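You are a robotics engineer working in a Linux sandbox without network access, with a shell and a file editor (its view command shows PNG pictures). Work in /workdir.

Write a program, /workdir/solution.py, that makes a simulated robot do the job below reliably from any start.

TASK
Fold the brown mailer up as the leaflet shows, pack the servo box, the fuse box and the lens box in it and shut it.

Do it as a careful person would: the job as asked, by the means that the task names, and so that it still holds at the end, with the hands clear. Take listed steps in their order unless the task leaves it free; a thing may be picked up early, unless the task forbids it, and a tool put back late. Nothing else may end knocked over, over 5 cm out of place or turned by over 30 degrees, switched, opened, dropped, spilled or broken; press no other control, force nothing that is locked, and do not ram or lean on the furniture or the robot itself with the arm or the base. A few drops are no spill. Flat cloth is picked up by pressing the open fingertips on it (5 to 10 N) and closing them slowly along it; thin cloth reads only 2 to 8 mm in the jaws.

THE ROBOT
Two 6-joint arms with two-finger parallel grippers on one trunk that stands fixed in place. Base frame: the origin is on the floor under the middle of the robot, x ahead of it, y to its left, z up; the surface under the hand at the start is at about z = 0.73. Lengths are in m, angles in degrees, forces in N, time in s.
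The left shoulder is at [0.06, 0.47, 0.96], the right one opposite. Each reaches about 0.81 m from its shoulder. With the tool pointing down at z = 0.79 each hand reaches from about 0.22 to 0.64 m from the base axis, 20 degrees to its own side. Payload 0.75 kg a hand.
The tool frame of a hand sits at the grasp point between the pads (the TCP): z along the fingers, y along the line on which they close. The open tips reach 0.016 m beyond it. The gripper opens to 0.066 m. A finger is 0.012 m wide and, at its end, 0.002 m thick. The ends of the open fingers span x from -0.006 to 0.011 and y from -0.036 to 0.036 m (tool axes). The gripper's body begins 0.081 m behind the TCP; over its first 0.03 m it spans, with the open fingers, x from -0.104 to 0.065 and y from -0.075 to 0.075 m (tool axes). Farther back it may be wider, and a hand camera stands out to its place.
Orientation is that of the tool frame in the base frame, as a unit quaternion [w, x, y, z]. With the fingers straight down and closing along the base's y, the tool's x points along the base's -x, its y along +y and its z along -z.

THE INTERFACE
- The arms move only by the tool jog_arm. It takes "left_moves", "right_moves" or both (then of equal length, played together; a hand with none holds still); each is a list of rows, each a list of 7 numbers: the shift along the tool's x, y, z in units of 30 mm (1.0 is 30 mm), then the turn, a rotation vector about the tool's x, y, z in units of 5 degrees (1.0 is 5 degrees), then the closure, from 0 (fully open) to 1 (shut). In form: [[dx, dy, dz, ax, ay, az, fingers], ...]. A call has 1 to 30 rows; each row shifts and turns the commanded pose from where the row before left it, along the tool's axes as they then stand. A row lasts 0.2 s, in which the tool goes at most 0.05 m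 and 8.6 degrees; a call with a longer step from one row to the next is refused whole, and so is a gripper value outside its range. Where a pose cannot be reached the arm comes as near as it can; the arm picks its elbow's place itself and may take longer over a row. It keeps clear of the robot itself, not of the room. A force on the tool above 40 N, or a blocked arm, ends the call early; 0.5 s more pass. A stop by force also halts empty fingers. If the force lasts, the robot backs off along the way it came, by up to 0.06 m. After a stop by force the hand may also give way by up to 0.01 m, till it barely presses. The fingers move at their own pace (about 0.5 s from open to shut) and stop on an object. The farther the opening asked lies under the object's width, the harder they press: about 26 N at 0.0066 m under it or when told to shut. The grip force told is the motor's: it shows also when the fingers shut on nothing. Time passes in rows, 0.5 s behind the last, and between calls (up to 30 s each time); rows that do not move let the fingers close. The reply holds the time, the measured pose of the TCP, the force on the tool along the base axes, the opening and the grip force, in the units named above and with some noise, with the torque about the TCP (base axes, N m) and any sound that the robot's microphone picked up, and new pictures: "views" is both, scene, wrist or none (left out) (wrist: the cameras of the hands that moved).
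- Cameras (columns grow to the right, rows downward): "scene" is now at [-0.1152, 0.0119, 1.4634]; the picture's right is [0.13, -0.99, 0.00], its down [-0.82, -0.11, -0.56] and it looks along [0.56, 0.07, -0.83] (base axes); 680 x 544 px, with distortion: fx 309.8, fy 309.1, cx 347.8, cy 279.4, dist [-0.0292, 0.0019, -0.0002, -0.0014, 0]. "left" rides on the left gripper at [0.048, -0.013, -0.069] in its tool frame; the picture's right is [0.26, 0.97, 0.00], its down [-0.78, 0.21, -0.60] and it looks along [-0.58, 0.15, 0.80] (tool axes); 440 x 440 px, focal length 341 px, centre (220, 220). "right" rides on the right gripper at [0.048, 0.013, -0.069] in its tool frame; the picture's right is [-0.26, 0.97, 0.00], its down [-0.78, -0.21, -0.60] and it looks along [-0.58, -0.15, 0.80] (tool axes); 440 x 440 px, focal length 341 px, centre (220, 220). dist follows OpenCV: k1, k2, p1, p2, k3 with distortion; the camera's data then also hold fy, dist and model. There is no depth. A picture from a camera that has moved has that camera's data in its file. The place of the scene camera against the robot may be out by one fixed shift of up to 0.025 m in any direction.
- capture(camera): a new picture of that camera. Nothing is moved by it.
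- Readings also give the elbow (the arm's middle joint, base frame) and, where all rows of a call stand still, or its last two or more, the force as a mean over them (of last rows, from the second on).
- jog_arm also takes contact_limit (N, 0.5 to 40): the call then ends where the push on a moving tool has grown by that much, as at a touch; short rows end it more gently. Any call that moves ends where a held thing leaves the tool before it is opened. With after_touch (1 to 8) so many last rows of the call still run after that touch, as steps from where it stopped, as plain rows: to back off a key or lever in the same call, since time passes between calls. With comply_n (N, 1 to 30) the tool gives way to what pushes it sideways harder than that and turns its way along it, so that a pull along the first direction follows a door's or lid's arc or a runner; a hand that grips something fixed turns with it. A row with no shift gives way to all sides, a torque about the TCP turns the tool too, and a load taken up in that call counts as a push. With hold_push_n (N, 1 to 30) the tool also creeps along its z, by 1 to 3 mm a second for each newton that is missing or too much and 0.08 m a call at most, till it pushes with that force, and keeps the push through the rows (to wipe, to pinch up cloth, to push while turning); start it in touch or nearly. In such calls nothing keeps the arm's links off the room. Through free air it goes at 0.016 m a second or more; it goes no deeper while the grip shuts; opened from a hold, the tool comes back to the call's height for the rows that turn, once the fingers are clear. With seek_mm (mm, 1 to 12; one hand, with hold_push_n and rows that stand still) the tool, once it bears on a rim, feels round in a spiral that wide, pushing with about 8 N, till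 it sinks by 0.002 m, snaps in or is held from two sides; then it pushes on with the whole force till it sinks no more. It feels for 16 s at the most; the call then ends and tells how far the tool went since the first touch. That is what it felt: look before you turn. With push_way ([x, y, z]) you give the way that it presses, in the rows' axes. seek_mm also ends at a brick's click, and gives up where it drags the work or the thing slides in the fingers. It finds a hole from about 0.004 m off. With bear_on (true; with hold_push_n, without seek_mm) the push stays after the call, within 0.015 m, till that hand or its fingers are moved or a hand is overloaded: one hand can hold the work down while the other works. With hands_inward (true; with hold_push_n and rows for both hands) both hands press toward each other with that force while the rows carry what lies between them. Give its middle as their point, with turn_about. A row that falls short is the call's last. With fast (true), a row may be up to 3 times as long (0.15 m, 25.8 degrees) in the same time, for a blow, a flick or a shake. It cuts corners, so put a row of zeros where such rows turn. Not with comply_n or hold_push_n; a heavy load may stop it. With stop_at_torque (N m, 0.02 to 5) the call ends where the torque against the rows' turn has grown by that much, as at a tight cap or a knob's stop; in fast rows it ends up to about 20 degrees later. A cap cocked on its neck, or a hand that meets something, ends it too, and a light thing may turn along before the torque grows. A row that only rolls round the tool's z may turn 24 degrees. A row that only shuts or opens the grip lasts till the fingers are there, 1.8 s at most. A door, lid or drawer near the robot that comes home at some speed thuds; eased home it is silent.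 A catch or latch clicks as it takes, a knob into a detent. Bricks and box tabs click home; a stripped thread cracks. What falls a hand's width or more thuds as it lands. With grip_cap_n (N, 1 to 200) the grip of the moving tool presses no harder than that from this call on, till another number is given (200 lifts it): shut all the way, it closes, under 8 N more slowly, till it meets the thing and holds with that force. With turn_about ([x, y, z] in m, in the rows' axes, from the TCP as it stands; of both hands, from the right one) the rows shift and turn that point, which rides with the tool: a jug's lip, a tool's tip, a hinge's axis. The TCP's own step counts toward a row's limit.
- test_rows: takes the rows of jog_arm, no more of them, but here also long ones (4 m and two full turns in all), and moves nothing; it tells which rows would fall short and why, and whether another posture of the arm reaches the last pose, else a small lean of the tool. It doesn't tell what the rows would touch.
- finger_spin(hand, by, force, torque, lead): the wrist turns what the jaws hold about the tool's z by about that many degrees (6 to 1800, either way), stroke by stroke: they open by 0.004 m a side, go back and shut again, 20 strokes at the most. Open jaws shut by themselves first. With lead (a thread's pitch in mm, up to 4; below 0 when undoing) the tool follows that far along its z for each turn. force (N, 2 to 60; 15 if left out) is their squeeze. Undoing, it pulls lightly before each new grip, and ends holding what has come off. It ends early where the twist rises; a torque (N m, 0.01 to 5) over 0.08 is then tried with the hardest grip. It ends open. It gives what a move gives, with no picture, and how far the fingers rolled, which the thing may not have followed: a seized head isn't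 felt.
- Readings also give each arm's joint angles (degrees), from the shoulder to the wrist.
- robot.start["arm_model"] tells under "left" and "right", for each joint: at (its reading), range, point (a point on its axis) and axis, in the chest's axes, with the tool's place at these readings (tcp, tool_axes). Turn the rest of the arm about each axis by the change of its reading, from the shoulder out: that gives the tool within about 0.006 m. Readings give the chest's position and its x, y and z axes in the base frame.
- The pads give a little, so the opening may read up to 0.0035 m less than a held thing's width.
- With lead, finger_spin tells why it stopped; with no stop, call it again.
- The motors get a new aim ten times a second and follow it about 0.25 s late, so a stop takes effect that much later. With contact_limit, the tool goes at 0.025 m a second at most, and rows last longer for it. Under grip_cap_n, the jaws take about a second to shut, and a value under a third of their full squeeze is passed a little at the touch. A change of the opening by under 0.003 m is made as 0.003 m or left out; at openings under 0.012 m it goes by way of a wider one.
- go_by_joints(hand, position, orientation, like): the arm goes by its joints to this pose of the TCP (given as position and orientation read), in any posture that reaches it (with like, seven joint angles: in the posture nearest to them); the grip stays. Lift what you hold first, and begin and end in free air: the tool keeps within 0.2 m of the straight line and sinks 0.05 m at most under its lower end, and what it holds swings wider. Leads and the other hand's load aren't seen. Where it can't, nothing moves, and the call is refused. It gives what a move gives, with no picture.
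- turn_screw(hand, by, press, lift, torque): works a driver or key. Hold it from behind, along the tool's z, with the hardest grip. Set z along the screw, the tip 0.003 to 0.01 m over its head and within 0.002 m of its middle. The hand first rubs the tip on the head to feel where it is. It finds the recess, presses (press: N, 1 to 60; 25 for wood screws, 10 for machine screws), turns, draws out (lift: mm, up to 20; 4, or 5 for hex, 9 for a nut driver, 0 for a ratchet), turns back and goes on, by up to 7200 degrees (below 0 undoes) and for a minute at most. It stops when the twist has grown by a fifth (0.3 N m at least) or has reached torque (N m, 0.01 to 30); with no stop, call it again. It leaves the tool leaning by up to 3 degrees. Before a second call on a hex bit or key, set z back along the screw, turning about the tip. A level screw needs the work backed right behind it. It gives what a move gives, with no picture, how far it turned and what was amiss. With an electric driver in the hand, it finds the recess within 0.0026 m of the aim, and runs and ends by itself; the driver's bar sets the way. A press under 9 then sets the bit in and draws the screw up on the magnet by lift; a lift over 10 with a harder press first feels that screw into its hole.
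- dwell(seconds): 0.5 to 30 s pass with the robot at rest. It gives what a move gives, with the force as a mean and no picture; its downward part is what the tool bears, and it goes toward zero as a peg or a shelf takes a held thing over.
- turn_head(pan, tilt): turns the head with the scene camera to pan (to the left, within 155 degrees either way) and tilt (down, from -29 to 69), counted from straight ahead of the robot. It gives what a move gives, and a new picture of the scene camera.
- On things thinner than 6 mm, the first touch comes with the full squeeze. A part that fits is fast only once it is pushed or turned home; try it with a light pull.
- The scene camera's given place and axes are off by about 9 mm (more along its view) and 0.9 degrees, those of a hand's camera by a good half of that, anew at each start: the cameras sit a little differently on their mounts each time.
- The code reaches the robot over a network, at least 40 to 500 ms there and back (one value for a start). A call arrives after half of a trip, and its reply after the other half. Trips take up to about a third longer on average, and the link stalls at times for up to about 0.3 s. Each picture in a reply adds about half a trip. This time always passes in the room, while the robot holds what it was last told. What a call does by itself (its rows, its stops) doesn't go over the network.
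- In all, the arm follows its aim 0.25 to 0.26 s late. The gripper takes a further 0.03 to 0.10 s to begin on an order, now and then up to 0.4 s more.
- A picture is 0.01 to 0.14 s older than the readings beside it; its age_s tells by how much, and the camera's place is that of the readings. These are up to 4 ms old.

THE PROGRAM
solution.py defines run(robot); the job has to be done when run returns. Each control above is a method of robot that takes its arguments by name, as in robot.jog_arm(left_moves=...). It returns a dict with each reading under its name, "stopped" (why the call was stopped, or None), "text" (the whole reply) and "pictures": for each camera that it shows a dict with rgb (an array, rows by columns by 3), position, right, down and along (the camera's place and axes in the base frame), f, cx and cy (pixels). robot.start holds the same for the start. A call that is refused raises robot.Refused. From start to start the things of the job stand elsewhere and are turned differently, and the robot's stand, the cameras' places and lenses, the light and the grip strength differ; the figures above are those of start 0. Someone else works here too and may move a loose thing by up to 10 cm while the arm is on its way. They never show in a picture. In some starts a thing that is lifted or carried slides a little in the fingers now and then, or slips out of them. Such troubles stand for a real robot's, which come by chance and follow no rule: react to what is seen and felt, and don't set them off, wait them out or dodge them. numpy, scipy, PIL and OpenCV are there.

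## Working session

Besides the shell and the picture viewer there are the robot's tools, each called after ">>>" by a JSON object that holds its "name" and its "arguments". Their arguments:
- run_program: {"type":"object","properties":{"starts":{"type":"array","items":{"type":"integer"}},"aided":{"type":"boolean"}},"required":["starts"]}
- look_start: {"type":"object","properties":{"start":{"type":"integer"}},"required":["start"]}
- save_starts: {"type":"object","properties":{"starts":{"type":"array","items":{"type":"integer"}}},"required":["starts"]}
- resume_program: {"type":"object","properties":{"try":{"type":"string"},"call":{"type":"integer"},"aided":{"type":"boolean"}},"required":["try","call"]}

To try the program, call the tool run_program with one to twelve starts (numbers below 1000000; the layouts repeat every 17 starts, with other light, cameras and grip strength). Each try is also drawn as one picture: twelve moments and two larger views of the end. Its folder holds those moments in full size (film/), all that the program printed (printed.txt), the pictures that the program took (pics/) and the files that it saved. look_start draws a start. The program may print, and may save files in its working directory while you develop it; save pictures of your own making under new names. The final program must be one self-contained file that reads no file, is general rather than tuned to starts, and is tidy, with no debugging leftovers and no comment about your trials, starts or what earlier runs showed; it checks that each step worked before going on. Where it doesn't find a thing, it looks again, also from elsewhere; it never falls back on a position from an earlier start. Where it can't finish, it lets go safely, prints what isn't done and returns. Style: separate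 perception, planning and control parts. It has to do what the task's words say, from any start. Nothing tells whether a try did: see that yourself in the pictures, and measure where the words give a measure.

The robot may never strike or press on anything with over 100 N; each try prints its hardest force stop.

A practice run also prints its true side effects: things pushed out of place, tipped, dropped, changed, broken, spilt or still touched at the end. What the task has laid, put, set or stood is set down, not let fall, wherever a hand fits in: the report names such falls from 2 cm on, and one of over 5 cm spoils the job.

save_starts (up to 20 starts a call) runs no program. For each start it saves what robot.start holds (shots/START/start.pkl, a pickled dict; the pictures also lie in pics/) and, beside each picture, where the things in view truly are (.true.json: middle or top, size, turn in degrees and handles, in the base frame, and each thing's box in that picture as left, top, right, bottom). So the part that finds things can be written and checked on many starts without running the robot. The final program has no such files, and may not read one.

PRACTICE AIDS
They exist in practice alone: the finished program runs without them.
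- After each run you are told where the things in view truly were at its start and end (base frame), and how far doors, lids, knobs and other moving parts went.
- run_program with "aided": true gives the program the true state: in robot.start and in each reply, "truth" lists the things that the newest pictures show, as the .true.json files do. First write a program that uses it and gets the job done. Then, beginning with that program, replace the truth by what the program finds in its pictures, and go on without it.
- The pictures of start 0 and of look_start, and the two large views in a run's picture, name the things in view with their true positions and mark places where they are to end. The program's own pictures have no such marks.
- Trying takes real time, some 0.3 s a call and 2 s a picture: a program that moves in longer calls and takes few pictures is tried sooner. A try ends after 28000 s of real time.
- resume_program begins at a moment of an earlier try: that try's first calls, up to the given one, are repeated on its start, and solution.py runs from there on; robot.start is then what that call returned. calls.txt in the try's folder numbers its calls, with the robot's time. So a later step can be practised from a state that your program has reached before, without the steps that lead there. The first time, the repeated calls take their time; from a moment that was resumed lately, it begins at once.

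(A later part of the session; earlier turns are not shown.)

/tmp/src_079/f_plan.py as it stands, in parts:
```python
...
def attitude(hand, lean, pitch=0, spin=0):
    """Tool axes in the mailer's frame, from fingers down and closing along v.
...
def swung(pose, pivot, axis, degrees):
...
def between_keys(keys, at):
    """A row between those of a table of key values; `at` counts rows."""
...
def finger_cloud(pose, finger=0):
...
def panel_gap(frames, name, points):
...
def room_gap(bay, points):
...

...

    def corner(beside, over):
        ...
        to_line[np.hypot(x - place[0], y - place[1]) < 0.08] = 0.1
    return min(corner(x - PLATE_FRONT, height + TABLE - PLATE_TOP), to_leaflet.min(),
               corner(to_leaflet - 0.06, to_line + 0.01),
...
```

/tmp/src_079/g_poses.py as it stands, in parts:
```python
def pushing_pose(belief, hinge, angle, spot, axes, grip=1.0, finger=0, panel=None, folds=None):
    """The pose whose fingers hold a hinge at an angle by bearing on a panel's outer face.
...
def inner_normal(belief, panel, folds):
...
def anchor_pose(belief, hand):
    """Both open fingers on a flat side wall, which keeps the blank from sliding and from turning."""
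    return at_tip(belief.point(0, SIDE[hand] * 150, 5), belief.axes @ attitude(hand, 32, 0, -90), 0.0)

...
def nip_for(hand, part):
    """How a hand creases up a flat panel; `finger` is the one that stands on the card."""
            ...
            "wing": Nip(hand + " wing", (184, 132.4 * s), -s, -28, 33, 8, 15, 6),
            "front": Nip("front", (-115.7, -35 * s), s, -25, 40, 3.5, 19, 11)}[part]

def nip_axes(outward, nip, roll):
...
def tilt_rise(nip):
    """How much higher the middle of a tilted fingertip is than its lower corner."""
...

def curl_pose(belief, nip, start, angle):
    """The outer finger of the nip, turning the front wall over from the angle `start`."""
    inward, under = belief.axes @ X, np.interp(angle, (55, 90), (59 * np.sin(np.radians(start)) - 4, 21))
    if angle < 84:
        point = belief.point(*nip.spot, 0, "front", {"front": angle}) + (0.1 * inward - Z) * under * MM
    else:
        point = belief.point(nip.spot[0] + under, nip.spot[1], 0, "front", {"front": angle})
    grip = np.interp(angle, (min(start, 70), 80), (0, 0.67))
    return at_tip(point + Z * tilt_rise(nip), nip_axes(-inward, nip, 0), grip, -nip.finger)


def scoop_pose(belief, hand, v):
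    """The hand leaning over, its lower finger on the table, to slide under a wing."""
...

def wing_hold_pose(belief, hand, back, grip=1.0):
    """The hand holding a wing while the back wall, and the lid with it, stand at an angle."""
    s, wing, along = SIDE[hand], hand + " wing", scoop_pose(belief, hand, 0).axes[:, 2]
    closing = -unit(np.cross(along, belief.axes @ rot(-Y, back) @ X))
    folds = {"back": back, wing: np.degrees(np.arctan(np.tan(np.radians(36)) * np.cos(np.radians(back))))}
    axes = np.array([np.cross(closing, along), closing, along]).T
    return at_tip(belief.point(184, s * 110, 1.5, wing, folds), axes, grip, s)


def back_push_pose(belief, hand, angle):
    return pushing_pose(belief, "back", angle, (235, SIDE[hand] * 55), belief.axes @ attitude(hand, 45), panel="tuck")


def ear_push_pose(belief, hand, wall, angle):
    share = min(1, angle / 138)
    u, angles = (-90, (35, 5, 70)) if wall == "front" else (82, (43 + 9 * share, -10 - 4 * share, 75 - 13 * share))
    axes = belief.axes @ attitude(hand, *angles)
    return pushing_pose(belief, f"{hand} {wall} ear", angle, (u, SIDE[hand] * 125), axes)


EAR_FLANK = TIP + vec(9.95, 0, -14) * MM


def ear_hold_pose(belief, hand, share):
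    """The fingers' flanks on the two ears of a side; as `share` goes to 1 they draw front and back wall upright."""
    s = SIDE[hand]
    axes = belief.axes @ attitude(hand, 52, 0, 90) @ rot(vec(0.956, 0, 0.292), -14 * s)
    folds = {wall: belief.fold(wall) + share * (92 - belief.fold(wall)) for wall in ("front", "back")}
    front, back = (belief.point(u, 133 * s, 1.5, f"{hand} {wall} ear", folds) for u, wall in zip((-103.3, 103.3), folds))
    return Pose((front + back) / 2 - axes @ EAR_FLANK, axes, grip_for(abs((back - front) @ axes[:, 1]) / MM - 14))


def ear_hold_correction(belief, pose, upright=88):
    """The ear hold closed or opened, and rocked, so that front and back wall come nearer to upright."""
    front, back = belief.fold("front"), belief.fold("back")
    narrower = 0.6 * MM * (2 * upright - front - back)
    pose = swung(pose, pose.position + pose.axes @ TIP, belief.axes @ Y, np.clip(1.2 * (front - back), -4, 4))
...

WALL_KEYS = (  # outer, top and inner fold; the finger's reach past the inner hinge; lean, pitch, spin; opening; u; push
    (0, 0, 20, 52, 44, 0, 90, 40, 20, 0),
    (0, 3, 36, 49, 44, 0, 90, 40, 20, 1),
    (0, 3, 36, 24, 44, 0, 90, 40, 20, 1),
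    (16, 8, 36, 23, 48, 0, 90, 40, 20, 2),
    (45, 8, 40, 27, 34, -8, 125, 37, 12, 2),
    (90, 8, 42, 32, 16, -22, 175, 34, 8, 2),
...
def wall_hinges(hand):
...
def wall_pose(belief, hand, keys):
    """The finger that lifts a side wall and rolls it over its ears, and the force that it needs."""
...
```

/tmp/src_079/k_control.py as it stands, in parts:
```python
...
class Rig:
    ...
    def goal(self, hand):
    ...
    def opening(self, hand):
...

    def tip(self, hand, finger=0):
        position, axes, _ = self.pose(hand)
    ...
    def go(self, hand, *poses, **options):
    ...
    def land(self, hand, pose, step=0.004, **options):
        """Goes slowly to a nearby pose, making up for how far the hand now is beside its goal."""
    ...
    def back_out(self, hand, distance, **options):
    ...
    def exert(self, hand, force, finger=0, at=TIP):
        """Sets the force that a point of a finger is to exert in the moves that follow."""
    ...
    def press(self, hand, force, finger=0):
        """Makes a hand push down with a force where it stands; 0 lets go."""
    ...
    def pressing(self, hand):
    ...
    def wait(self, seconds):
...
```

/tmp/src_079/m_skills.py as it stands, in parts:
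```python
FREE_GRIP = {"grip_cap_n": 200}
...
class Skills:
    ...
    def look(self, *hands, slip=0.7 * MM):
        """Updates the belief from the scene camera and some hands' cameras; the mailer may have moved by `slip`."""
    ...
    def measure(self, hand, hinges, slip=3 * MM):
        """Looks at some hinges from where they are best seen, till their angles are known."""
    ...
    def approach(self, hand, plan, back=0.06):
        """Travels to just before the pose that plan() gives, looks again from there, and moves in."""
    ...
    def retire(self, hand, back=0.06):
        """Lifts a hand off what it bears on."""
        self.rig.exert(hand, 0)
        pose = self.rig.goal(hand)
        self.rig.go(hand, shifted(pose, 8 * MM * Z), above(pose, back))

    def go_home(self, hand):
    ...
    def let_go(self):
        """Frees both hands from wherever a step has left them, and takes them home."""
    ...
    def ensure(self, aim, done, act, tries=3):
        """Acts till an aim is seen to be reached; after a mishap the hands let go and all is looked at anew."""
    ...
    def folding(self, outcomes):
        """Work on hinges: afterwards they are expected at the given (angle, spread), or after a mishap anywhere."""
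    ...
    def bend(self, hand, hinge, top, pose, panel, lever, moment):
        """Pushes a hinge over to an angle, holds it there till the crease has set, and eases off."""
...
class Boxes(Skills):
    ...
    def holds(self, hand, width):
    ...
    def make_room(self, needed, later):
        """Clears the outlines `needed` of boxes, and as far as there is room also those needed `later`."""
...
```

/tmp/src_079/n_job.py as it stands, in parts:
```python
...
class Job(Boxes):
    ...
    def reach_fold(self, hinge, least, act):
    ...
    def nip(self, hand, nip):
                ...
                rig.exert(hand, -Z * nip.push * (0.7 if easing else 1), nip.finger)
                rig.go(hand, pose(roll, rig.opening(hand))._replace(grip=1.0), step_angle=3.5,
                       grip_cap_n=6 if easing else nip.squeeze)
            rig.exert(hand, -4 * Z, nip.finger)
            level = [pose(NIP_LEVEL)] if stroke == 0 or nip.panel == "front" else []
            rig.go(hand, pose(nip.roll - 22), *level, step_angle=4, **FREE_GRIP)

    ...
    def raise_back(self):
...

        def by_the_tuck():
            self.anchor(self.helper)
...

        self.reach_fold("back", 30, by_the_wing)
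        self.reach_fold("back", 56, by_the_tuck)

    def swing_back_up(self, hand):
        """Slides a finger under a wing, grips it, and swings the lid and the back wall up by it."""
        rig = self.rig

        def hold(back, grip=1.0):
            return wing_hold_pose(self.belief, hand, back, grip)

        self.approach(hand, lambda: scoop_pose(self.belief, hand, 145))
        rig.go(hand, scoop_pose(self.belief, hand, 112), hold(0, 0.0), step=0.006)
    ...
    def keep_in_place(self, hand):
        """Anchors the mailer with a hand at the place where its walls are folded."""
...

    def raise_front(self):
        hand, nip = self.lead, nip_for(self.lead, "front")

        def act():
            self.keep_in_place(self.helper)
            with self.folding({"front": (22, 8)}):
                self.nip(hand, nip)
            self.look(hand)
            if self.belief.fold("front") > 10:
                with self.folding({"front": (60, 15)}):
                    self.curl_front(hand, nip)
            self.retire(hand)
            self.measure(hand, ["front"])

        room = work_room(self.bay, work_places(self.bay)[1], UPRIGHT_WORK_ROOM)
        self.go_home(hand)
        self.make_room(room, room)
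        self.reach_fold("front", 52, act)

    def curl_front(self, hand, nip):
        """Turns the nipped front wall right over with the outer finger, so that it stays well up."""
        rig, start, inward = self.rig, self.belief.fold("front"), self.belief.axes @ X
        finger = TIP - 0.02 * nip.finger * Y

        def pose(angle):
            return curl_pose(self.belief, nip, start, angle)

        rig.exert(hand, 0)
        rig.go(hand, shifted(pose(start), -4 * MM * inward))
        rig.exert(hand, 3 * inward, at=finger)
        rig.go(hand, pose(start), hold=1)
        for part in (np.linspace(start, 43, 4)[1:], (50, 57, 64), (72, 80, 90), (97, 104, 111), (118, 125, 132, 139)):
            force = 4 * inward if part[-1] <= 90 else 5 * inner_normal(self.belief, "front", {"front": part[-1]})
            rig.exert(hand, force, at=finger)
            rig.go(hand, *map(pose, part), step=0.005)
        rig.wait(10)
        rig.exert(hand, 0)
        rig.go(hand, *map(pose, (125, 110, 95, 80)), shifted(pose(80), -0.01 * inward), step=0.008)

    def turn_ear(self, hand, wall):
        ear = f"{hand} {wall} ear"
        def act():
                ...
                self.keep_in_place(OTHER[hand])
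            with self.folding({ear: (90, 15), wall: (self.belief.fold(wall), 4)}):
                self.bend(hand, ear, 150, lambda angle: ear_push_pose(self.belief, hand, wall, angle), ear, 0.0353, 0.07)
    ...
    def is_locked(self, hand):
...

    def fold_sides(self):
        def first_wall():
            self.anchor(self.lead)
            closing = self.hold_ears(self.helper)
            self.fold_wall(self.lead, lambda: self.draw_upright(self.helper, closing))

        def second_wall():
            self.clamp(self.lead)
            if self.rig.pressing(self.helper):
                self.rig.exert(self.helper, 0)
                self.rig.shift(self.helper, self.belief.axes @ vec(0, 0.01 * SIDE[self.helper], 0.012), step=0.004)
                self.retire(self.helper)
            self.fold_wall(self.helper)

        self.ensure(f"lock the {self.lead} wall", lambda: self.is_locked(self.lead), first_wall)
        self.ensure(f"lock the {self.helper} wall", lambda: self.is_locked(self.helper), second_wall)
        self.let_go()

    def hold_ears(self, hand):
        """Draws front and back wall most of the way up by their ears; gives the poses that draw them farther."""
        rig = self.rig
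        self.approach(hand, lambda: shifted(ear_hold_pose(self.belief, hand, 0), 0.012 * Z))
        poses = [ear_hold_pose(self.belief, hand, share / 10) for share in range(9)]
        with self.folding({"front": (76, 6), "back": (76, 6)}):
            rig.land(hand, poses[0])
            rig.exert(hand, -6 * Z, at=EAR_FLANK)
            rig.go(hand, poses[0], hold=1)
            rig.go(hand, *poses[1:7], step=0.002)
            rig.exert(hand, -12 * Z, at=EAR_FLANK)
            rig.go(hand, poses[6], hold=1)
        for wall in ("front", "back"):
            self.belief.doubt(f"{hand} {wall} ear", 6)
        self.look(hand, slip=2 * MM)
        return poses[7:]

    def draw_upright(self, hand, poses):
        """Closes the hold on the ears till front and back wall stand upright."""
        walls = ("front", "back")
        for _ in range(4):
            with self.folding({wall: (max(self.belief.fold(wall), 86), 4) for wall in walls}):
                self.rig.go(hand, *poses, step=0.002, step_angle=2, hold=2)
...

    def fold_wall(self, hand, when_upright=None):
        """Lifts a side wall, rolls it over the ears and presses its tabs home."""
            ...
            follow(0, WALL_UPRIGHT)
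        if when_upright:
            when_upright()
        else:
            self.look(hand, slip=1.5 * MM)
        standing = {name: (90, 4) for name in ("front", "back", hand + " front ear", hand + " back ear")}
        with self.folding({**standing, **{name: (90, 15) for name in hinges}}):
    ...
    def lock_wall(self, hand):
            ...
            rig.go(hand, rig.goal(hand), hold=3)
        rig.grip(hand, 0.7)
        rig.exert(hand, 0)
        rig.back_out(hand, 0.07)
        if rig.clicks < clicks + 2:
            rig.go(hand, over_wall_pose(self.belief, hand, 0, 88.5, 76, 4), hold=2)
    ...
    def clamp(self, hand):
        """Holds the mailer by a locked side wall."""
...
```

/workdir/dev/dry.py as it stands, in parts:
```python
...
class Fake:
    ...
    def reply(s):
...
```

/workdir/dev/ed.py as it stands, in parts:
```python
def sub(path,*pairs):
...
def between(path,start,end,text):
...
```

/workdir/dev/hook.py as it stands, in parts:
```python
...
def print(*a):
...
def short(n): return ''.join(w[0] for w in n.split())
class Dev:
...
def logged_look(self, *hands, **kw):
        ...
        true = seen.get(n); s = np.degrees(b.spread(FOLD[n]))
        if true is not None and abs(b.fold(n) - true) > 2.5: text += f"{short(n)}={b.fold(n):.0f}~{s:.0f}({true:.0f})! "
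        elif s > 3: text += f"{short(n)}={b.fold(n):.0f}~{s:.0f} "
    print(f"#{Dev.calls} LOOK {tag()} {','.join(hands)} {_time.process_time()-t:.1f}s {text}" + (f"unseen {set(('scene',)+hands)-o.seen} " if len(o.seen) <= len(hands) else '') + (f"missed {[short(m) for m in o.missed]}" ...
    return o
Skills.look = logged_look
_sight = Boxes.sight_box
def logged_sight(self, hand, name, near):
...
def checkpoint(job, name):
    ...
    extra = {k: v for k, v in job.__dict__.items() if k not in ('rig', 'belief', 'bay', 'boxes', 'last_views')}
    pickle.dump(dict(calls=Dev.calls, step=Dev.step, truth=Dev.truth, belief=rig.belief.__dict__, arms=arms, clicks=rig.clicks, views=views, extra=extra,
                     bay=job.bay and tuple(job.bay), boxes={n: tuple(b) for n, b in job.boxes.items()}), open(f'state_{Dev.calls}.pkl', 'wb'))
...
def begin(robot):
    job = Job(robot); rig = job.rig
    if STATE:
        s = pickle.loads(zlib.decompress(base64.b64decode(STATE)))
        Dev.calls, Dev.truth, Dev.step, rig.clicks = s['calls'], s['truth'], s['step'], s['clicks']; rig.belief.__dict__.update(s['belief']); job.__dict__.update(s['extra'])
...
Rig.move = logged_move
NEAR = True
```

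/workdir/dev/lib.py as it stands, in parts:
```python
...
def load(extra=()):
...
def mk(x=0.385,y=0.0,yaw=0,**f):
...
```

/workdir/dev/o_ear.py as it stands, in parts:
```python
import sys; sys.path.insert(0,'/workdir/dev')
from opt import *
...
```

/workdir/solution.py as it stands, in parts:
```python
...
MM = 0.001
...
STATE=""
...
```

```bash
cd /workdir; cat dev/ed.py; cat > /tmp/e.py <<'EOF'
import sys; sys.path.insert(0,'/workdir/dev')
from ed import *
G='g_poses.py'; J='n_job.py'; M='m_skills.py'; K='k_control.py'; F='f_plan.py'
sub(G,'''    return at_tip(belief.point(0, SIDE[hand] * 150, 5), belief.axes @ attitude(hand, 32, 0, -90), 0.0)''',
'''    u = np.clip(282 - belief.x[0] / MM, 0, 20)
    return at_tip(belief.point(u, SIDE[hand] * 150, 5), belief.axes @ attitude(hand, 32, 0, -90), 0.0)''')
sub(G,'-25, 40, 3.5, 19, 11)','-25, 40, 3.5, 23, 17)')
between(G,'def curl_pose','def scoop_pose','''def curl_pose(belief, nip, start, angle):
    """The outer finger of the nip, turning the front wall over from the angle `start`."""
    inward = belief.axes @ X
    roll, under = (np.interp(angle, (55, 90), ends) for ends in ((0, -22), (59 * np.sin(np.radians(start)) - 4, 21)))
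    downward = rot(belief.axes @ Y, max(angle, 84 + roll)) @ inward
    point = belief.point(*nip.spot, 0, "front", {"front": angle}) + under * MM * downward
    grip = np.interp(angle, (min(start, 70), 80), (0, 0.5))
    return at_tip(point + Z * tilt_rise(nip), nip_axes(-inward, nip, roll), grip, -nip.finger)


''')
between(G,'def wing_hold_pose','WALL_KEYS = (','''def wing_hold_pose(belief, hand, back, grip=1.0):
    """The hand holding a wing while the back wall, and the lid with it, stand at an angle."""
    s, wing, along = SIDE[hand], hand + " wing", scoop_pose(belief, hand, 0).axes[:, 2]
    closing = -unit(np.cross(along, belief.axes @ rot(-Y, back) @ X))
    folds = {"back": back, wing: np.degrees(np.arctan(np.tan(np.radians(36)) * np.cos(np.radians(back))))}
    axes = np.array([np.cross(closing, along), closing, along]).T
    pose = at_tip(belief.point(184, s * 110, 1.5, wing, folds), axes, grip, s)
    hinge = belief.point(184, s * 82, 1.5, wing, folds), belief.frames(folds)[wing][0] @ PANELS[wing].axis
    return swung(pose, *hinge, np.interp(back, (50, 100), (0, -12)))


def back_push_pose(belief, hand, angle):
    return pushing_pose(belief, "back", angle, (235, SIDE[hand] * 55), belief.axes @ attitude(hand, 45), panel="tuck")


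def ear_push_pose(belief, hand, wall, angle):
    """Shut fingers turning an ear in; that first draws its wall upright, and then pushes it back out."""
    share, dragged = angle / 150, np.interp(angle, (0, 40, 90, 150), (belief.fold(wall), 90, 90, 76))
    if wall == "front":
        u, angles = -77, (45 - 5 * share, 3 + 10 * share, -25)
    else:
        u, angles = 85, (53 - 10 * share, -1 - 32 * share, 40)
    axes = belief.axes @ attitude(hand, *angles)
    return pushing_pose(belief, f"{hand} {wall} ear", angle, (u, SIDE[hand] * 128), axes, folds={wall: dragged})


UPRIGHT = 88  # the angle of front and back wall at which a side wall rolls freely over their ears


def front_hold_pose(belief, hand, grip):
    """The jaws astride the upright front wall."""
    point = belief.point(-100, SIDE[hand] * 42, 1.5, "front", {"front": UPRIGHT})
    return at_tip(point, belief.axes @ attitude(hand, 25, 1, -90), grip)


''')
sub(G,'''    (0, 0, 20, 52, 44, 0, 90, 40, 20, 0),
    (0, 3, 36, 49, 44, 0, 90, 40, 20, 1),
    (0, 3, 36, 24, 44, 0, 90, 40, 20, 1),
    (16, 8, 36, 23, 48, 0, 90, 40, 20, 2),
    (45, 8, 40, 27, 34, -8, 125, 37, 12, 2),''','''    (0, 0, 20, 52, 44, 0, 90, 40, 0, 0),
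    (0, 3, 36, 49, 44, 0, 90, 40, 0, 1),
    (0, 3, 36, 24, 44, 0, 90, 40, 0, 1),
    (16, 8, 36, 23, 48, 0, 90, 40, 0, 2),
    (45, 8, 40, 27, 34, -8, 125, 37, 4, 2),''')
sub(F,'corner(x - PLATE_FRONT, height + TABLE - PLATE_TOP), to_leaflet','corner(x - PLATE_FRONT, height + TABLE - PLATE_TOP) - 8 * MM, to_leaflet')
sub(K,'''    def tip(self, hand, finger=0):''','''    def grips(self, hand):
        return self.goal(hand).grip == 1 and self.opening(hand) > MM

    def tip(self, hand, finger=0):''')
sub(M,'''        """Lifts a hand off what it bears on."""
        self.rig.exert(hand, 0)
''','''        """Lifts a hand off what it bears on or holds."""
        self.rig.exert(hand, 0)
        if self.rig.grips(hand):
            self.rig.grip(hand, grip_for(self.rig.opening(hand) / MM + 20), **FREE_GRIP)
''')
sub(J,'''                rig.go(hand, pose(roll, rig.opening(hand))._replace(grip=1.0), step_angle=3.5,
                       grip_cap_n=6 if easing else nip.squeeze)
''','''                rig.go(hand, pose(roll, rig.opening(hand))._replace(grip=1.0), step_angle=3.5,
                       grip_cap_n=6 if easing else nip.squeeze)
                if rig.opening(hand) < 0.04 and not easing:
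                    raise Failure(f"the finger slipped off the {nip.panel} part")
''')
between(J,'        def by_the_tuck():','    def swing_back_up','''        self.reach_fold("back", 30, by_the_wing)
        self.reach_fold("back", 56, lambda: self.push_back_over(126, self.anchor))

    def push_back_over(self, top, hold_down):
        hand = self.lead
        hold_down(self.helper)
        with self.folding({"back": (0.56 * top, 7), "lid": (1, 3), "tuck": (0, 3)}):
            self.bend(hand, "back", top, lambda angle: back_push_pose(self.belief, hand, angle), "tuck", 0.1785, 0.22)
        self.measure(hand, ["back", "lid", "tuck"])

''')
between(J,'    def raise_front','    def turn_ear(','''    def raise_front(self):
        """Lifts the front wall's edge, sets the back wall's crease while the lid still passes over it, and turns it up."""
        hand, nip = self.lead, nip_for(self.lead, "front")

        def lift():
            self.keep_in_place(self.helper)
            with self.folding({"front": (28, 8)}):
                self.nip(hand, nip)
            self.retire(hand)
            self.measure(hand, ["front"])

        def curl():
            self.keep_in_place(self.helper)
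            with self.folding({"front": (88, 8)}):
                self.curl_front(hand, nip)
            self.retire(hand)
            self.measure(hand, ["front"])

        room = work_room(self.bay, work_places(self.bay)[1], UPRIGHT_WORK_ROOM)
        self.go_home(hand)
        self.make_room(room, room)
        self.reach_fold("front", 22, lift)
        self.reach_fold("back", 86, lambda: self.push_back_over(165, self.keep_in_place))
        self.reach_fold("front", 72, curl)

    def curl_front(self, hand, nip):
        """Turns the nipped front wall right over with the outer finger, so that it stays up."""
        rig, inward, finger = self.rig, self.belief.axes @ X, TIP - 0.02 * nip.finger * Y

        def pose(angle):
            return curl_pose(self.belief, nip, start, angle)

        start = self.belief.fold("front")
        self.approach(hand, lambda: shifted(pose(start), -6 * MM * inward))
        rig.exert(hand, 3 * inward, at=finger)
        rig.go(hand, pose(start), hold=1)
        angles = [start] + [angle for angle in (43, 64, 90, 111, 135, 158) if angle > start + 4]
        for first, last in zip(angles, angles[1:]):
            force = 4 * inward if last <= 90 else 5 * inner_normal(self.belief, "front", {"front": last})
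            rig.exert(hand, force, at=finger)
            rig.go(hand, *map(pose, np.linspace(first, last, 4)[1:]), step=0.005)
        rig.wait(10)
        rig.exert(hand, 0)
        rig.go(hand, *map(pose, (140, 125, 110, 95, 80)), shifted(pose(80), -6 * MM * inward), step=0.008)

''')
sub(J,'{ear: (90, 15), wall: (self.belief.fold(wall), 4)}','{ear: (88, 8), wall: (76, 5)}')
between(J,'    def fold_sides','    def fold_wall','''    def fold_sides(self):
        def first_wall():
            self.stand_walls()
            self.fold_wall(self.lead)

        def second_wall():
            self.clamp(self.lead)
            self.fold_wall(self.helper)

        self.ensure(f"lock the {self.lead} wall", lambda: self.is_locked(self.lead), first_wall)
        self.ensure(f"lock the {self.helper} wall", lambda: self.is_locked(self.helper), second_wall)
        self.let_go()

    def hold_front(self):
        """Grips the front wall upright and bears down on it, which holds the floor on the table."""
        rig, hand = self.rig, self.helper
        if not rig.pressing(hand):
            self.approach(hand, lambda: shifted(front_hold_pose(self.belief, hand, 0.2), 0.025 * Z), back=0.02)
            with self.folding({"front": (UPRIGHT, 4)}):
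                rig.land(hand, front_hold_pose(self.belief, hand, 0.2), step=0.008)
                rig.grip(hand, 1.0, hold=4)
                rig.press(hand, 14)

    def stand_walls(self):
        """Brings front and back wall upright: the one by the hand that grips it, the other by a push on the tuck."""
        rig, hand, aim = self.rig, self.lead, UPRIGHT
        self.hold_front()
        for _ in range(5):
            if self.belief.fold("back") < UPRIGHT - 3:
                with self.folding({"back": (UPRIGHT, 4)}):
                    self.push_back_to(hand, aim)
            self.measure(hand, ["front", "back"])
            front, back = UPRIGHT - self.belief.fold("front"), UPRIGHT - self.belief.fold("back")
            if abs(front) < 2.5 and back < 3:
                return
            aim += back
            with self.folding({"front": (UPRIGHT, 3)}):
                hinge = self.belief.point(-56.5, 0, 1.5), self.belief.axes @ Y
                rig.go(self.helper, swung(rig.goal(self.helper), *hinge, front), step_angle=2, hold=2)
        raise Failure("front and back wall do not stand upright")

    def push_back_to(self, hand, angle):
        def pose(angle):
            return back_push_pose(self.belief, hand, angle)

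        self.approach(hand, lambda: pose(self.belief.fold("back") - 4), back=0.02)
        self.rig.go(hand, pose(angle), step=0.006, hold=3)
        self.rig.go(hand, pose(angle - 8), step=0.015)

''')
sub(J,'def fold_wall(self, hand, when_upright=None):','def fold_wall(self, hand):','''        if when_upright:
            when_upright()
        else:
            self.look(hand, slip=1.5 * MM)
''','''        self.look(hand, slip=1.5 * MM)
''')
sub(J,'''        rig.grip(hand, 0.7)
        rig.exert(hand, 0)
        rig.back_out(hand, 0.07)
''','''        rig.exert(hand, 0)
        rig.grip(hand, grip_for(30))
        rig.back_out(hand, 0.07, step=0.015)
''')
EOF
python3 /tmp/e.py
cat > dev/mk.py <<'EOF'
#!/usr/bin/env python3
"""mk.py [UPTO [run call]...] [NAME=value...] | final: src (+ hook) -> solution.py"""
import sys,glob,zlib,base64,pickle,py_compile
src=''.join(open(f).read() for f in sorted(glob.glob('/workdir/src/[a-y]_*.py')))
if sys.argv[1:2]==['final']:
    open('/workdir/solution.py','w').write(src); py_compile.compile('/workdir/solution.py',doraise=True); sys.exit()
opts=[a for a in sys.argv[1:] if '=' in a]; args=[a for a in sys.argv[1:] if '=' not in a]
states={}; upto=int(args[0]) if args else 99
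for run,n in zip(args[1::2],args[2::2]):
    d=sorted(glob.glob('/workdir/runs/'+run+'*'))[0]; raw=open(f'{d}/state_{n}.pkl','rb').read(); s=pickle.loads(raw)
    t=s.get('time') or next(e for e in pickle.load(open(d+'/log.pkl','rb')) if e['n']==int(n))['reply']['time']
    states[float(t)]=base64.b64encode(zlib.compress(raw)).decode(); print('resume',d.split('/')[-1],'call',s['calls'],'t',t)
open('/workdir/solution.py','w').write(src+f'\nSTATES={states!r}\nUPTO={upto}\n'+open('/workdir/dev/hook.py').read()+'\n'.join(opts)+'\n')
py_compile.compile('/workdir/solution.py',doraise=True)
EOF
python3 - <<'EOF'
p='/workdir/dev/hook.py'; s=open(p).read()
s=s.replace("""    if STATE:
        s = pickle.loads(zlib.decompress(base64.b64decode(STATE)))""","""    if STATES and robot.start['time'] > 1:
        s = pickle.loads(zlib.decompress(base64.b64decode(STATES[min(STATES, key=lambda t: abs(t - robot.start['time']))])))""")
s=s.replace("pickle.dump(dict(calls=Dev.calls,","pickle.dump(dict(time=rig.reply['time'], calls=Dev.calls,")
s=s.replace("""        if true is not None and abs(b.fold(n) - true) > 2.5: text += f"{short(n)}={b.fold(n):.0f}~{s:.0f}({true:.0f})! "
""","""        if true is not None and abs(b.fold(n) - true) > 2.5:
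            text += f"{short(n)}={b.fold(n):.0f}~{s:.0f}({true:.0f})! "
            if abs(b.fold(n) - true) > max(5, 3 * s):
                text += 'FALSE '
                if CHEAT: b.expect(n, true, 2)
""")
s=s.replace("NEAR = True\n","NEAR = True\nCHEAT = False\n")
open(p,'w').write(s)
EOF
python3 dev/o_ear.py back 0 53,-1,40,28.5,38.3,43,-33,40,28.5,38.3;  python3 dev/o_ear.py front 0 45,3,-25,20.5,38.3,40,13,-25,20.5,38.3
cat > /tmp/w3.py <<'EOF'
import sys; sys.path.insert(0,'/workdir/dev')
from opt import *
b=mk(0.38,0,0,f=28,b=93,li=22,lw=5,ri=22); nip=nip_for('left','front'); A=anchor_pose(b,'right')
show(b,'left',[({'front':a},curl_pose(b,nip,28,a)) for a in (28,43,55,64,77,90,111,135,158)],touch=['front'],other=A,ys=(-0.02,0.067))
p=curl_pose(b,nip,28,158); print('inner finger gap',1000*panel_gap(b.frames({'front':158}),'front',finger_cloud(p,nip.finger)))
show(b,'left',[({'back':a},back_push_pose(b,'left',a)) for a in (70,88,120,150,165)],touch=['tuck'],other=A,ys=(-0.02,0.067))
show(b,'right',[({'back':a,'front':28},A) for a in (120,150,165)],touch=['right outer','right top','right inner'],ys=(-0.02,0.067))
b=mk(0.38,0,0,f=88,b=88,li=22,lw=5,ri=22,lbe=88,lfe=88,rbe=88,rfe=88); H=front_hold_pose(b,'right',1.0)
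show(b,'right',[({},front_hold_pose(b,'right',g)) for g in (0.2,1)],touch=['front'],other=anchor_pose(b,'left'),ys=(-0.02,0.067))
st=[(dict(zip(wall_hinges('left'),between_keys(WALL_KEYS,at)[:3])),wall_pose(b,'left',between_keys(WALL_KEYS,at))[0]) for at in (0,3,4,4.5,5,6,10,12)]
show(b,'left',st+[({},back_push_pose(b,'left',88))],touch=wall_hinges('left')+['tuck'],other=H,ys=(-0.02,0.067))
EOF
python3 /tmp/w3.py
```

```text
def sub(path,*pairs):
    path='/workdir/src/'+path if '/' not in path else path
    s=open(path).read()
    for a,b in zip(pairs[::2],pairs[1::2]):
        assert s.count(a)==1,(path,s.count(a),a[:80])
        s=s.replace(a,b)
    open(path,'w').write(s)
def between(path,start,end,text):
    path='/workdir/src/'+path if '/' not in path else path
    s=open(path).read(); assert s.count(start)==1,(path,s.count(start),start); a=s.index(start); b=s.index(end,a+1) if end else len(s)
    open(path,'w').write(s[:a]+text+s[b:])
53,-1,40,28.5,38.3,43,-33,40,28.5,38.3 2.4 left wing=9 height0=9 left inner=9 height25=10 height50=11 [53. 53. 47. 34. 35. 35. 37. 37.] [37. 40. 38. 37. 35. 35. 35. 36.]
45,3,-25,20.5,38.3,40,13,-25,20.5,38.3 3.3 height0=7 height25=7 height50=10 left inner=12 left back ear=13 [53. 53. 50. 42. 33. 34. 34. 32.] [44. 43. 43. 38. 27. 27. 27. 28.]
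   f=28 | floor=1 front=28 left front ear=39 | [ 80 -23  32  47] [102 -37  24  67]
   f=43 | floor=14 front=27 left front ear=39 | [ 79 -22  34  46] [101 -34  26  65]
   f=55 | floor=22 front=27 lid=38 | [ 79 -22  35  46] [100 -33  27  63]
   f=64 | front=28 floor=33 left front ear=39 | [ 81 -14  31  41] [102 -26  22  59]
   f=77 | front=30 floor=37 left front ear=39 | [84  0 26 30] [105 -10  15  45]
   f=90 | front=32 floor=38 left front ear=39 | [86 21 21 13] [108  28  10   9]
   f=111 | lid=34 floor=36 front=37 | [85 18 22 16] [106  22  10  16]
   f=135 | lid=20 floor=28 tuck=31 | [83 16 21 19] [104  17   9  22]
   f=158 | lid=12 floor=15 tuck=28 | [81 15 20 21] [103  16   8  25]
inner finger gap 11.55687808555885
   b=70 | lid=22 left wing=26 tuck=39 | [ 57 -46  58 -11] [ 73 -50  59   2]
   b=88 | lid=16 left wing=23 tuck=39 | [ 78 -49  50  -8] [ 92 -53  53   4]
   b=120 | lid=10 left wing=22 tuck=39 | [104 -60  36   1] [117 -64  41  14]
   b=150 | lid=8 left wing=18 tuck=39 | [118 -88  26  27] [132 -92  32  41]
   b=165 | lid=5 left wing=14 front=21 | [ 121 -108   26   47] [ 135 -110   33   60]
   b=120 f=28 | right back ear=6 right wing=8 right front ear=25 | [116  66  30  61] [103  58  28  80]
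   b=150 f=28 | right back ear=4 right wing=21 right front ear=25 | [116  66  30  61] [103  58  28  80]
   b=165 f=28 | right back ear=2 right wing=17 right front ear=25 | [116  66  30  61] [103  58  28  80]
    | right front ear=20 right back ear=36 front=39 | [106  35  29 111] [ 86  25  35 128]
    | right front ear=19 front=39 floor=40 | [106  35  29 111] [ 86  25  35 128]
   lo=0 lt=0 li=20 | table=24 floor=39 right top=39 | [125 -90  40 149] [130 -79  44 155]
   lo=16 lt=8 li=36 | left inner=39 left top=39 lid=39 | [123 -92  41 144] [129 -83  47 151]
   lo=45 lt=8 li=40 | left top=39 left outer=40 lid=40 | [119 -66  24 148] [129 -70  29 165]
   lo=68 lt=8 li=41 | left wing=31 left top=39 left outer=40 | [112 -23  19 127] [125 -43  18 157]
   lo=90 lt=8 li=42 | tuck=28 left back ear=31 lid=33 | [101  17  26 110] [118  13  17 121]
   lo=68 lt=2 li=30 | left wing=30 left inner=30 left back ear=33 | [113  15  15 116] [127  -8   7 148]
   lo=91 lt=88 li=42 | left back ear=16 left front ear=18 left wing=27 | [ 91  30  44 100] [111  36  33  99]
   lo=90 lt=96 li=60 | floor=8 left back ear=8 left front ear=9 | [89 33 41 97] [109  41  30  92]
    | lid=16 left wing=23 tuck=39 | [ 78 -49  50  -8] [ 92 -53  53   4]
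```

```bash
cd /workdir; cat > /tmp/e.py <<'EOF'
import sys; sys.path.insert(0,'/workdir/dev')
from ed import *
G='g_poses.py'
sub(G,'SIDE[hand] * 150, 5)','SIDE[hand] * 153, 5)')
between(G,'def curl_pose','def scoop_pose','''def curl_pose(belief, nip, start, angle):
    """The outer finger of the nip, turning the front wall over from the angle `start`."""
    inward = belief.axes @ X
    roll, tilt, under = (np.interp(angle, (55, 90), ends)
                         for ends in ((0, -22), (nip.tilt, -12), (59 * np.sin(np.radians(start)) - 4, 21)))
    downward, nip = rot(belief.axes @ Y, max(angle, 84 + roll)) @ inward, nip._replace(tilt=tilt)
    point = belief.point(*nip.spot, 0, "front", {"front": angle}) + under * MM * downward
    grip = np.interp(angle, (min(start, 70), 80), (0, 0.5))
    return at_tip(point + Z * tilt_rise(nip), nip_axes(-inward, nip, roll), grip, -nip.finger)


''')
EOF
python3 /tmp/e.py; python3 /tmp/w3.py | sed -n 4,10p; dev/S 079_start7 | grep -E 'front part|tow the mailer'; dev/S 079_start0 | grep -E 'front part|tow the mailer'; python3 dev/mk.py 7 079_start0 346 079_start4 248 CHEAT=True
```

```text
   f=64 | front=33 floor=33 left front ear=39 | [77 -9 36 36] [100 -17  26  49]
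   f=77 | floor=37 right front ear=39 front=39 | [75  8 38 22] [99  7 26 27]
   f=90 | floor=38 front=39 left front ear=39 | [73 23 43 10] [98 28 30  7]
   f=111 | floor=36 lid=37 front=39 | [71 22 43 12] [96 27 30  9]
   f=135 | lid=24 floor=28 tuck=32 | [69 21 43 14] [94 26 29 11]
   f=158 | floor=16 lid=16 tuck=28 | [67 21 42 15] [93 26 28 12]
inner finger gap 10.576930255978256
== 271 t=606 fold the front part M276,-70,0 b=74 li=21 rw=5 ri=19
== 271 t=606 tow the mailer M276,-70,0 b=74 li=21 rw=5 ri=19
== 332 t=718 fold the front part M373,-71,-1 b=70 li=21 ri=19
== 288 t=688 fold the front part M281,15,2 b=76 ri=26
== 288 t=688 tow the mailer M281,15,2 b=76 ri=26
While trying to fold the front part: a move was cut short (stopped in row 6 (left hand): the force on the tool passed its limit at 40 N (the readings are from after the s
== 346 t=808 fold the front part M385,15,0 li=19 ri=26
== 382 t=886 fold the front part M384,15,0 b=62 li=19 ri=26
RESULT STOPPED in raise the front wall: fold the front part t=886 cpu=86 M384,15,0 b=62 li=19 ri=26
resume 079_start0 call 346 t 807.9
resume 079_start4 call 248 t 513.0
```

>>> {"name": "resume_program", "arguments": {"try": "079_start0", "call": 346, "aided": true}}

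```text
start 0: the program ran to its end; ended at 942 s after 60 calls; force stops 1, the hardest at 40 N; side effects: none; picture: runs/080_start0/film.png
truly, at the start (base frame, m): brown mailer middle [0.343, 0.106, 0.731], turned -91.0 degrees; servo box middle [0.516, -0.097, 0.739], turned -16.0 degrees; brown mailer inside top [0.347, 0.106, 0.733], turned -91.0 degrees; fuse box middle [0.496, 0.279, 0.739], turned 172.0 degrees; lens box middle [0.447, 0.362, 0.739], turned -115.0 degrees; brown mailer left inner wall middle [0.345, 0.294, 0.731], turned to 0.0 degrees (shut 90.0, open 0.0); brown mailer left wall top middle [0.345, 0.262, 0.731], turned to 0.0 degrees (shut 90.0, open 0.0); brown mailer left outer wall middle [0.344, 0.229, 0.731], turned to -0.0 degrees (shut 90.0, open 0.0); brown mailer left back ear middle [0.429, 0.22, 0.731], turned to 0.0 degrees (shut 90.0, open 0.0); brown mailer left front ear middle [0.26, 0.222, 0.731], turned to -0.0 degrees (shut 90.0, open 0.0); brown mailer left lid wing middle [0.515, 0.207, 0.731], turned to 0.0 degrees (shut 90.0, open 0.0); measuring glass middle [0.405, 0.48, 0.763], turned -70.0 degrees; brown mailer back wall middle [0.429, 0.105, 0.731], turned to -0.0 degrees (shut 90.0, open 0.0); brown mailer right front ear middle [0.256, -0.008, 0.731], turned to -0.0 degrees (shut 90.0, open 0.0); brown mailer right outer wall middle [0.341, -0.017, 0.731], turned to -0.0 degrees (shut 90.0, open 0.0); brown mailer right wall top middle [0.34, -0.05, 0.731], turned to 0.0 degrees (shut 90.0, open 0.0)
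truly, at the end (base frame, m): brown mailer middle [0.384, 0.017, 0.732], turned -89.0 degrees; servo box middle [0.532, -0.123, 0.739], turned -90.0 degrees; brown mailer inside top [0.388, 0.017, 0.733], turned -89.0 degrees; fuse box middle [0.501, 0.285, 0.739], turned 0.0 degrees; lens box middle [0.447, 0.362, 0.739], turned -115.0 degrees; measuring glass middle [0.405, 0.48, 0.763], turned -70.0 degrees; hopper cover middle [0.3, 0.545, 0.742], turned -90.0 degrees; brown mailer left inner wall middle [0.381, 0.203, 0.742], turned to 19.0 degrees (shut 90.0, open 0.0); brown mailer right inner wall middle [0.388, -0.168, 0.744], turned to 26.1 degrees (shut 90.0, open 0.0); glass cradle middle [0.51, 0.485, 0.742], turned -90.0 degrees; brown mailer left wall top middle [0.382, 0.173, 0.732], turned to 0.5 degrees (shut 90.0, open 0.0); clamp knob middle [0.28, 0.665, 0.741], turned -90.0 degrees; brown mailer left front ear middle [0.298, 0.13, 0.733], turned to 0.1 degrees (shut 90.0, open 0.0); swing arm middle [0.359, 0.662, 0.741], turned -96.0 degrees; brown mailer left outer wall middle [0.382, 0.14, 0.732], turned to 0.4 degrees (shut 90.0, open 0.0); brown mailer right wall top middle [0.387, -0.139, 0.732], turned to 0.2 degrees (shut 90.0, open 0.0)
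truly, parts that move: brown mailer left inner wall turns from 90 (shut) to 0 (open) degrees: 0 at the start, 0 to 44.5 on the way, 19 at the end; brown mailer left wall top turns from 90 (shut) to 0 (open) degrees: 0 at the start, -5 to 5.8 on the way, 0.5 at the end; brown mailer left outer wall turns from 90 (shut) to 0 (open) degrees: -0 at the start, -1.6 to 0.4 on the way, 0.4 at the end; brown mailer left back ear turns from 90 (shut) to 0 (open) degrees: 0 at the start, 0 to 0.2 on the way, 0.2 at the end; brown mailer left front ear turns from 90 (shut) to 0 (open) degrees: -0 at the start, -0 to 0.1 on the way, 0.1 at the end; brown mailer left lid wing turns from 90 (shut) to 0 (open) degrees: 0 at the start, -10.1 to 49.3 on the way, 6 at the end; brown mailer back wall turns from 90 (shut) to 0 (open) degrees: -0 at the start, -0.1 to 84.1 on the way, 62 at the end; brown mailer right front ear turns from 90 (shut) to 0 (open) degrees: -0 at the start, -0 to 2.3 on the way, 0.9 at the end
STOPPED in raise the front wall: fold the front part
```

>>> {"name": "resume_program", "arguments": {"try": "079_start4", "call": 248, "aided": true}}

```text
start 4: the program ran to its end; ended at 738 s after 116 calls; force stops 1, the hardest at 40 N; side effects: mailer right roll is still touched; picture: runs/081_start4/film.png
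truly, at the start (base frame, m): brown mailer middle [0.306, 0.06, 0.731], turned -89.0 degrees; servo box middle [0.438, -0.231, 0.739], turned -18.0 degrees; brown mailer inside top [0.31, 0.06, 0.733], turned -89.0 degrees; fuse box middle [0.296, 0.344, 0.739], turned -11.0 degrees; lens box middle [0.403, 0.298, 0.739], turned 87.0 degrees; brown mailer right outer wall middle [0.307, -0.063, 0.731], turned to -0.0 degrees (shut 90.0, open 0.0); brown mailer right wall top middle [0.307, -0.096, 0.731], turned to 0.0 degrees (shut 90.0, open 0.0); brown mailer right back ear middle [0.392, -0.054, 0.731], turned to 0.0 degrees (shut 90.0, open 0.0); brown mailer right inner wall middle [0.308, -0.129, 0.731], turned to 0.0 degrees (shut 90.0, open 0.0); brown mailer left back ear middle [0.39, 0.175, 0.731], turned to 0.0 degrees (shut 90.0, open 0.0); brown mailer right front ear middle [0.222, -0.056, 0.731], turned to -0.0 degrees (shut 90.0, open 0.0); brown mailer left inner wall middle [0.304, 0.248, 0.731], turned to 0.0 degrees (shut 90.0, open 0.0); brown mailer left wall top middle [0.305, 0.215, 0.731], turned to 0.0 degrees (shut 90.0, open 0.0); brown mailer right lid wing middle [0.478, -0.043, 0.731], turned to 0.0 degrees (shut 90.0, open 0.0); brown mailer back wall middle [0.392, 0.06, 0.731], turned to -0.0 degrees (shut 90.0, open 0.0); brown mailer left outer wall middle [0.305, 0.183, 0.731], turned to -0.0 degrees (shut 90.0, open 0.0)
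truly, at the end (base frame, m): brown mailer middle [0.375, -0.002, 0.732], turned -89.0 degrees; servo box middle [0.474, -0.23, 0.739], turned -89.0 degrees; brown mailer inside top [0.379, -0.002, 0.733], turned -89.0 degrees; fuse box middle [0.296, 0.344, 0.739], turned -11.0 degrees; lens box middle [0.304, 0.284, 0.739], turned 94.0 degrees; brown mailer right wall top middle [0.377, -0.158, 0.731], turned to -1.3 degrees (shut 90.0, open 0.0); brown mailer right inner wall middle [0.377, -0.189, 0.74], turned to 17.9 degrees (shut 90.0, open 0.0); brown mailer right outer wall middle [0.377, -0.125, 0.731], turned to -0.0 degrees (shut 90.0, open 0.0); brown mailer right back ear middle [0.436, -0.116, 0.76], turned to -1.4 degrees (shut 90.0, open 0.0); brown mailer right front ear middle [0.293, -0.118, 0.74], turned to 0.9 degrees (shut 90.0, open 0.0); brown mailer tuck flap middle [0.376, -0.002, 0.912], turned to 1.1 degrees (shut 90.0, open 0.0); brown mailer right lid wing middle [0.413, -0.105, 0.84], turned to 0.5 degrees (shut 90.0, open 0.0); brown mailer back wall middle [0.434, -0.002, 0.761], turned to 85.7 degrees (shut 90.0, open 0.0); brown mailer lid middle [0.412, -0.002, 0.84], turned to 30.4 degrees (shut 90.0, open 0.0); brown mailer front wall middle [0.291, -0.003, 0.74], turned to 16.3 degrees (shut 90.0, open 0.0); brown mailer left lid wing middle [0.409, 0.102, 0.839], turned to 5.9 degrees (shut 90.0, open 0.0)
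truly, parts that move: brown mailer right outer wall turns from 90 (shut) to 0 (open) degrees: -0 at the start, -1.1 to 2.5 on the way, -0 at the end; brown mailer right wall top turns from 90 (shut) to 0 (open) degrees: 0 at the start, -4.3 to 4.7 on the way, -1.3 at the end; brown mailer right back ear turns from 90 (shut) to 0 (open) degrees: 0 at the start, -7 to 1 on the way, -1.4 at the end; brown mailer right inner wall turns from 90 (shut) to 0 (open) degrees: 0 at the start, 0 to 46.6 on the way, 17.9 at the end; brown mailer left back ear turns from 90 (shut) to 0 (open) degrees: 0 at the start, -1.4 to 0.3 on the way, -1.4 at the end; brown mailer right front ear turns from 90 (shut) to 0 (open) degrees: -0 at the start, -0 to 2.3 on the way, 0.9 at the end; brown mailer left inner wall turns from 90 (shut) to 0 (open) degrees: 0 at the start, 0 to 48.1 on the way, 19.9 at the end; brown mailer left wall top turns from 90 (shut) to 0 (open) degrees: 0 at the start, -4.2 to 5 on the way, 0.4 at the end
STOPPED in raise the front wall: fold the front part
```

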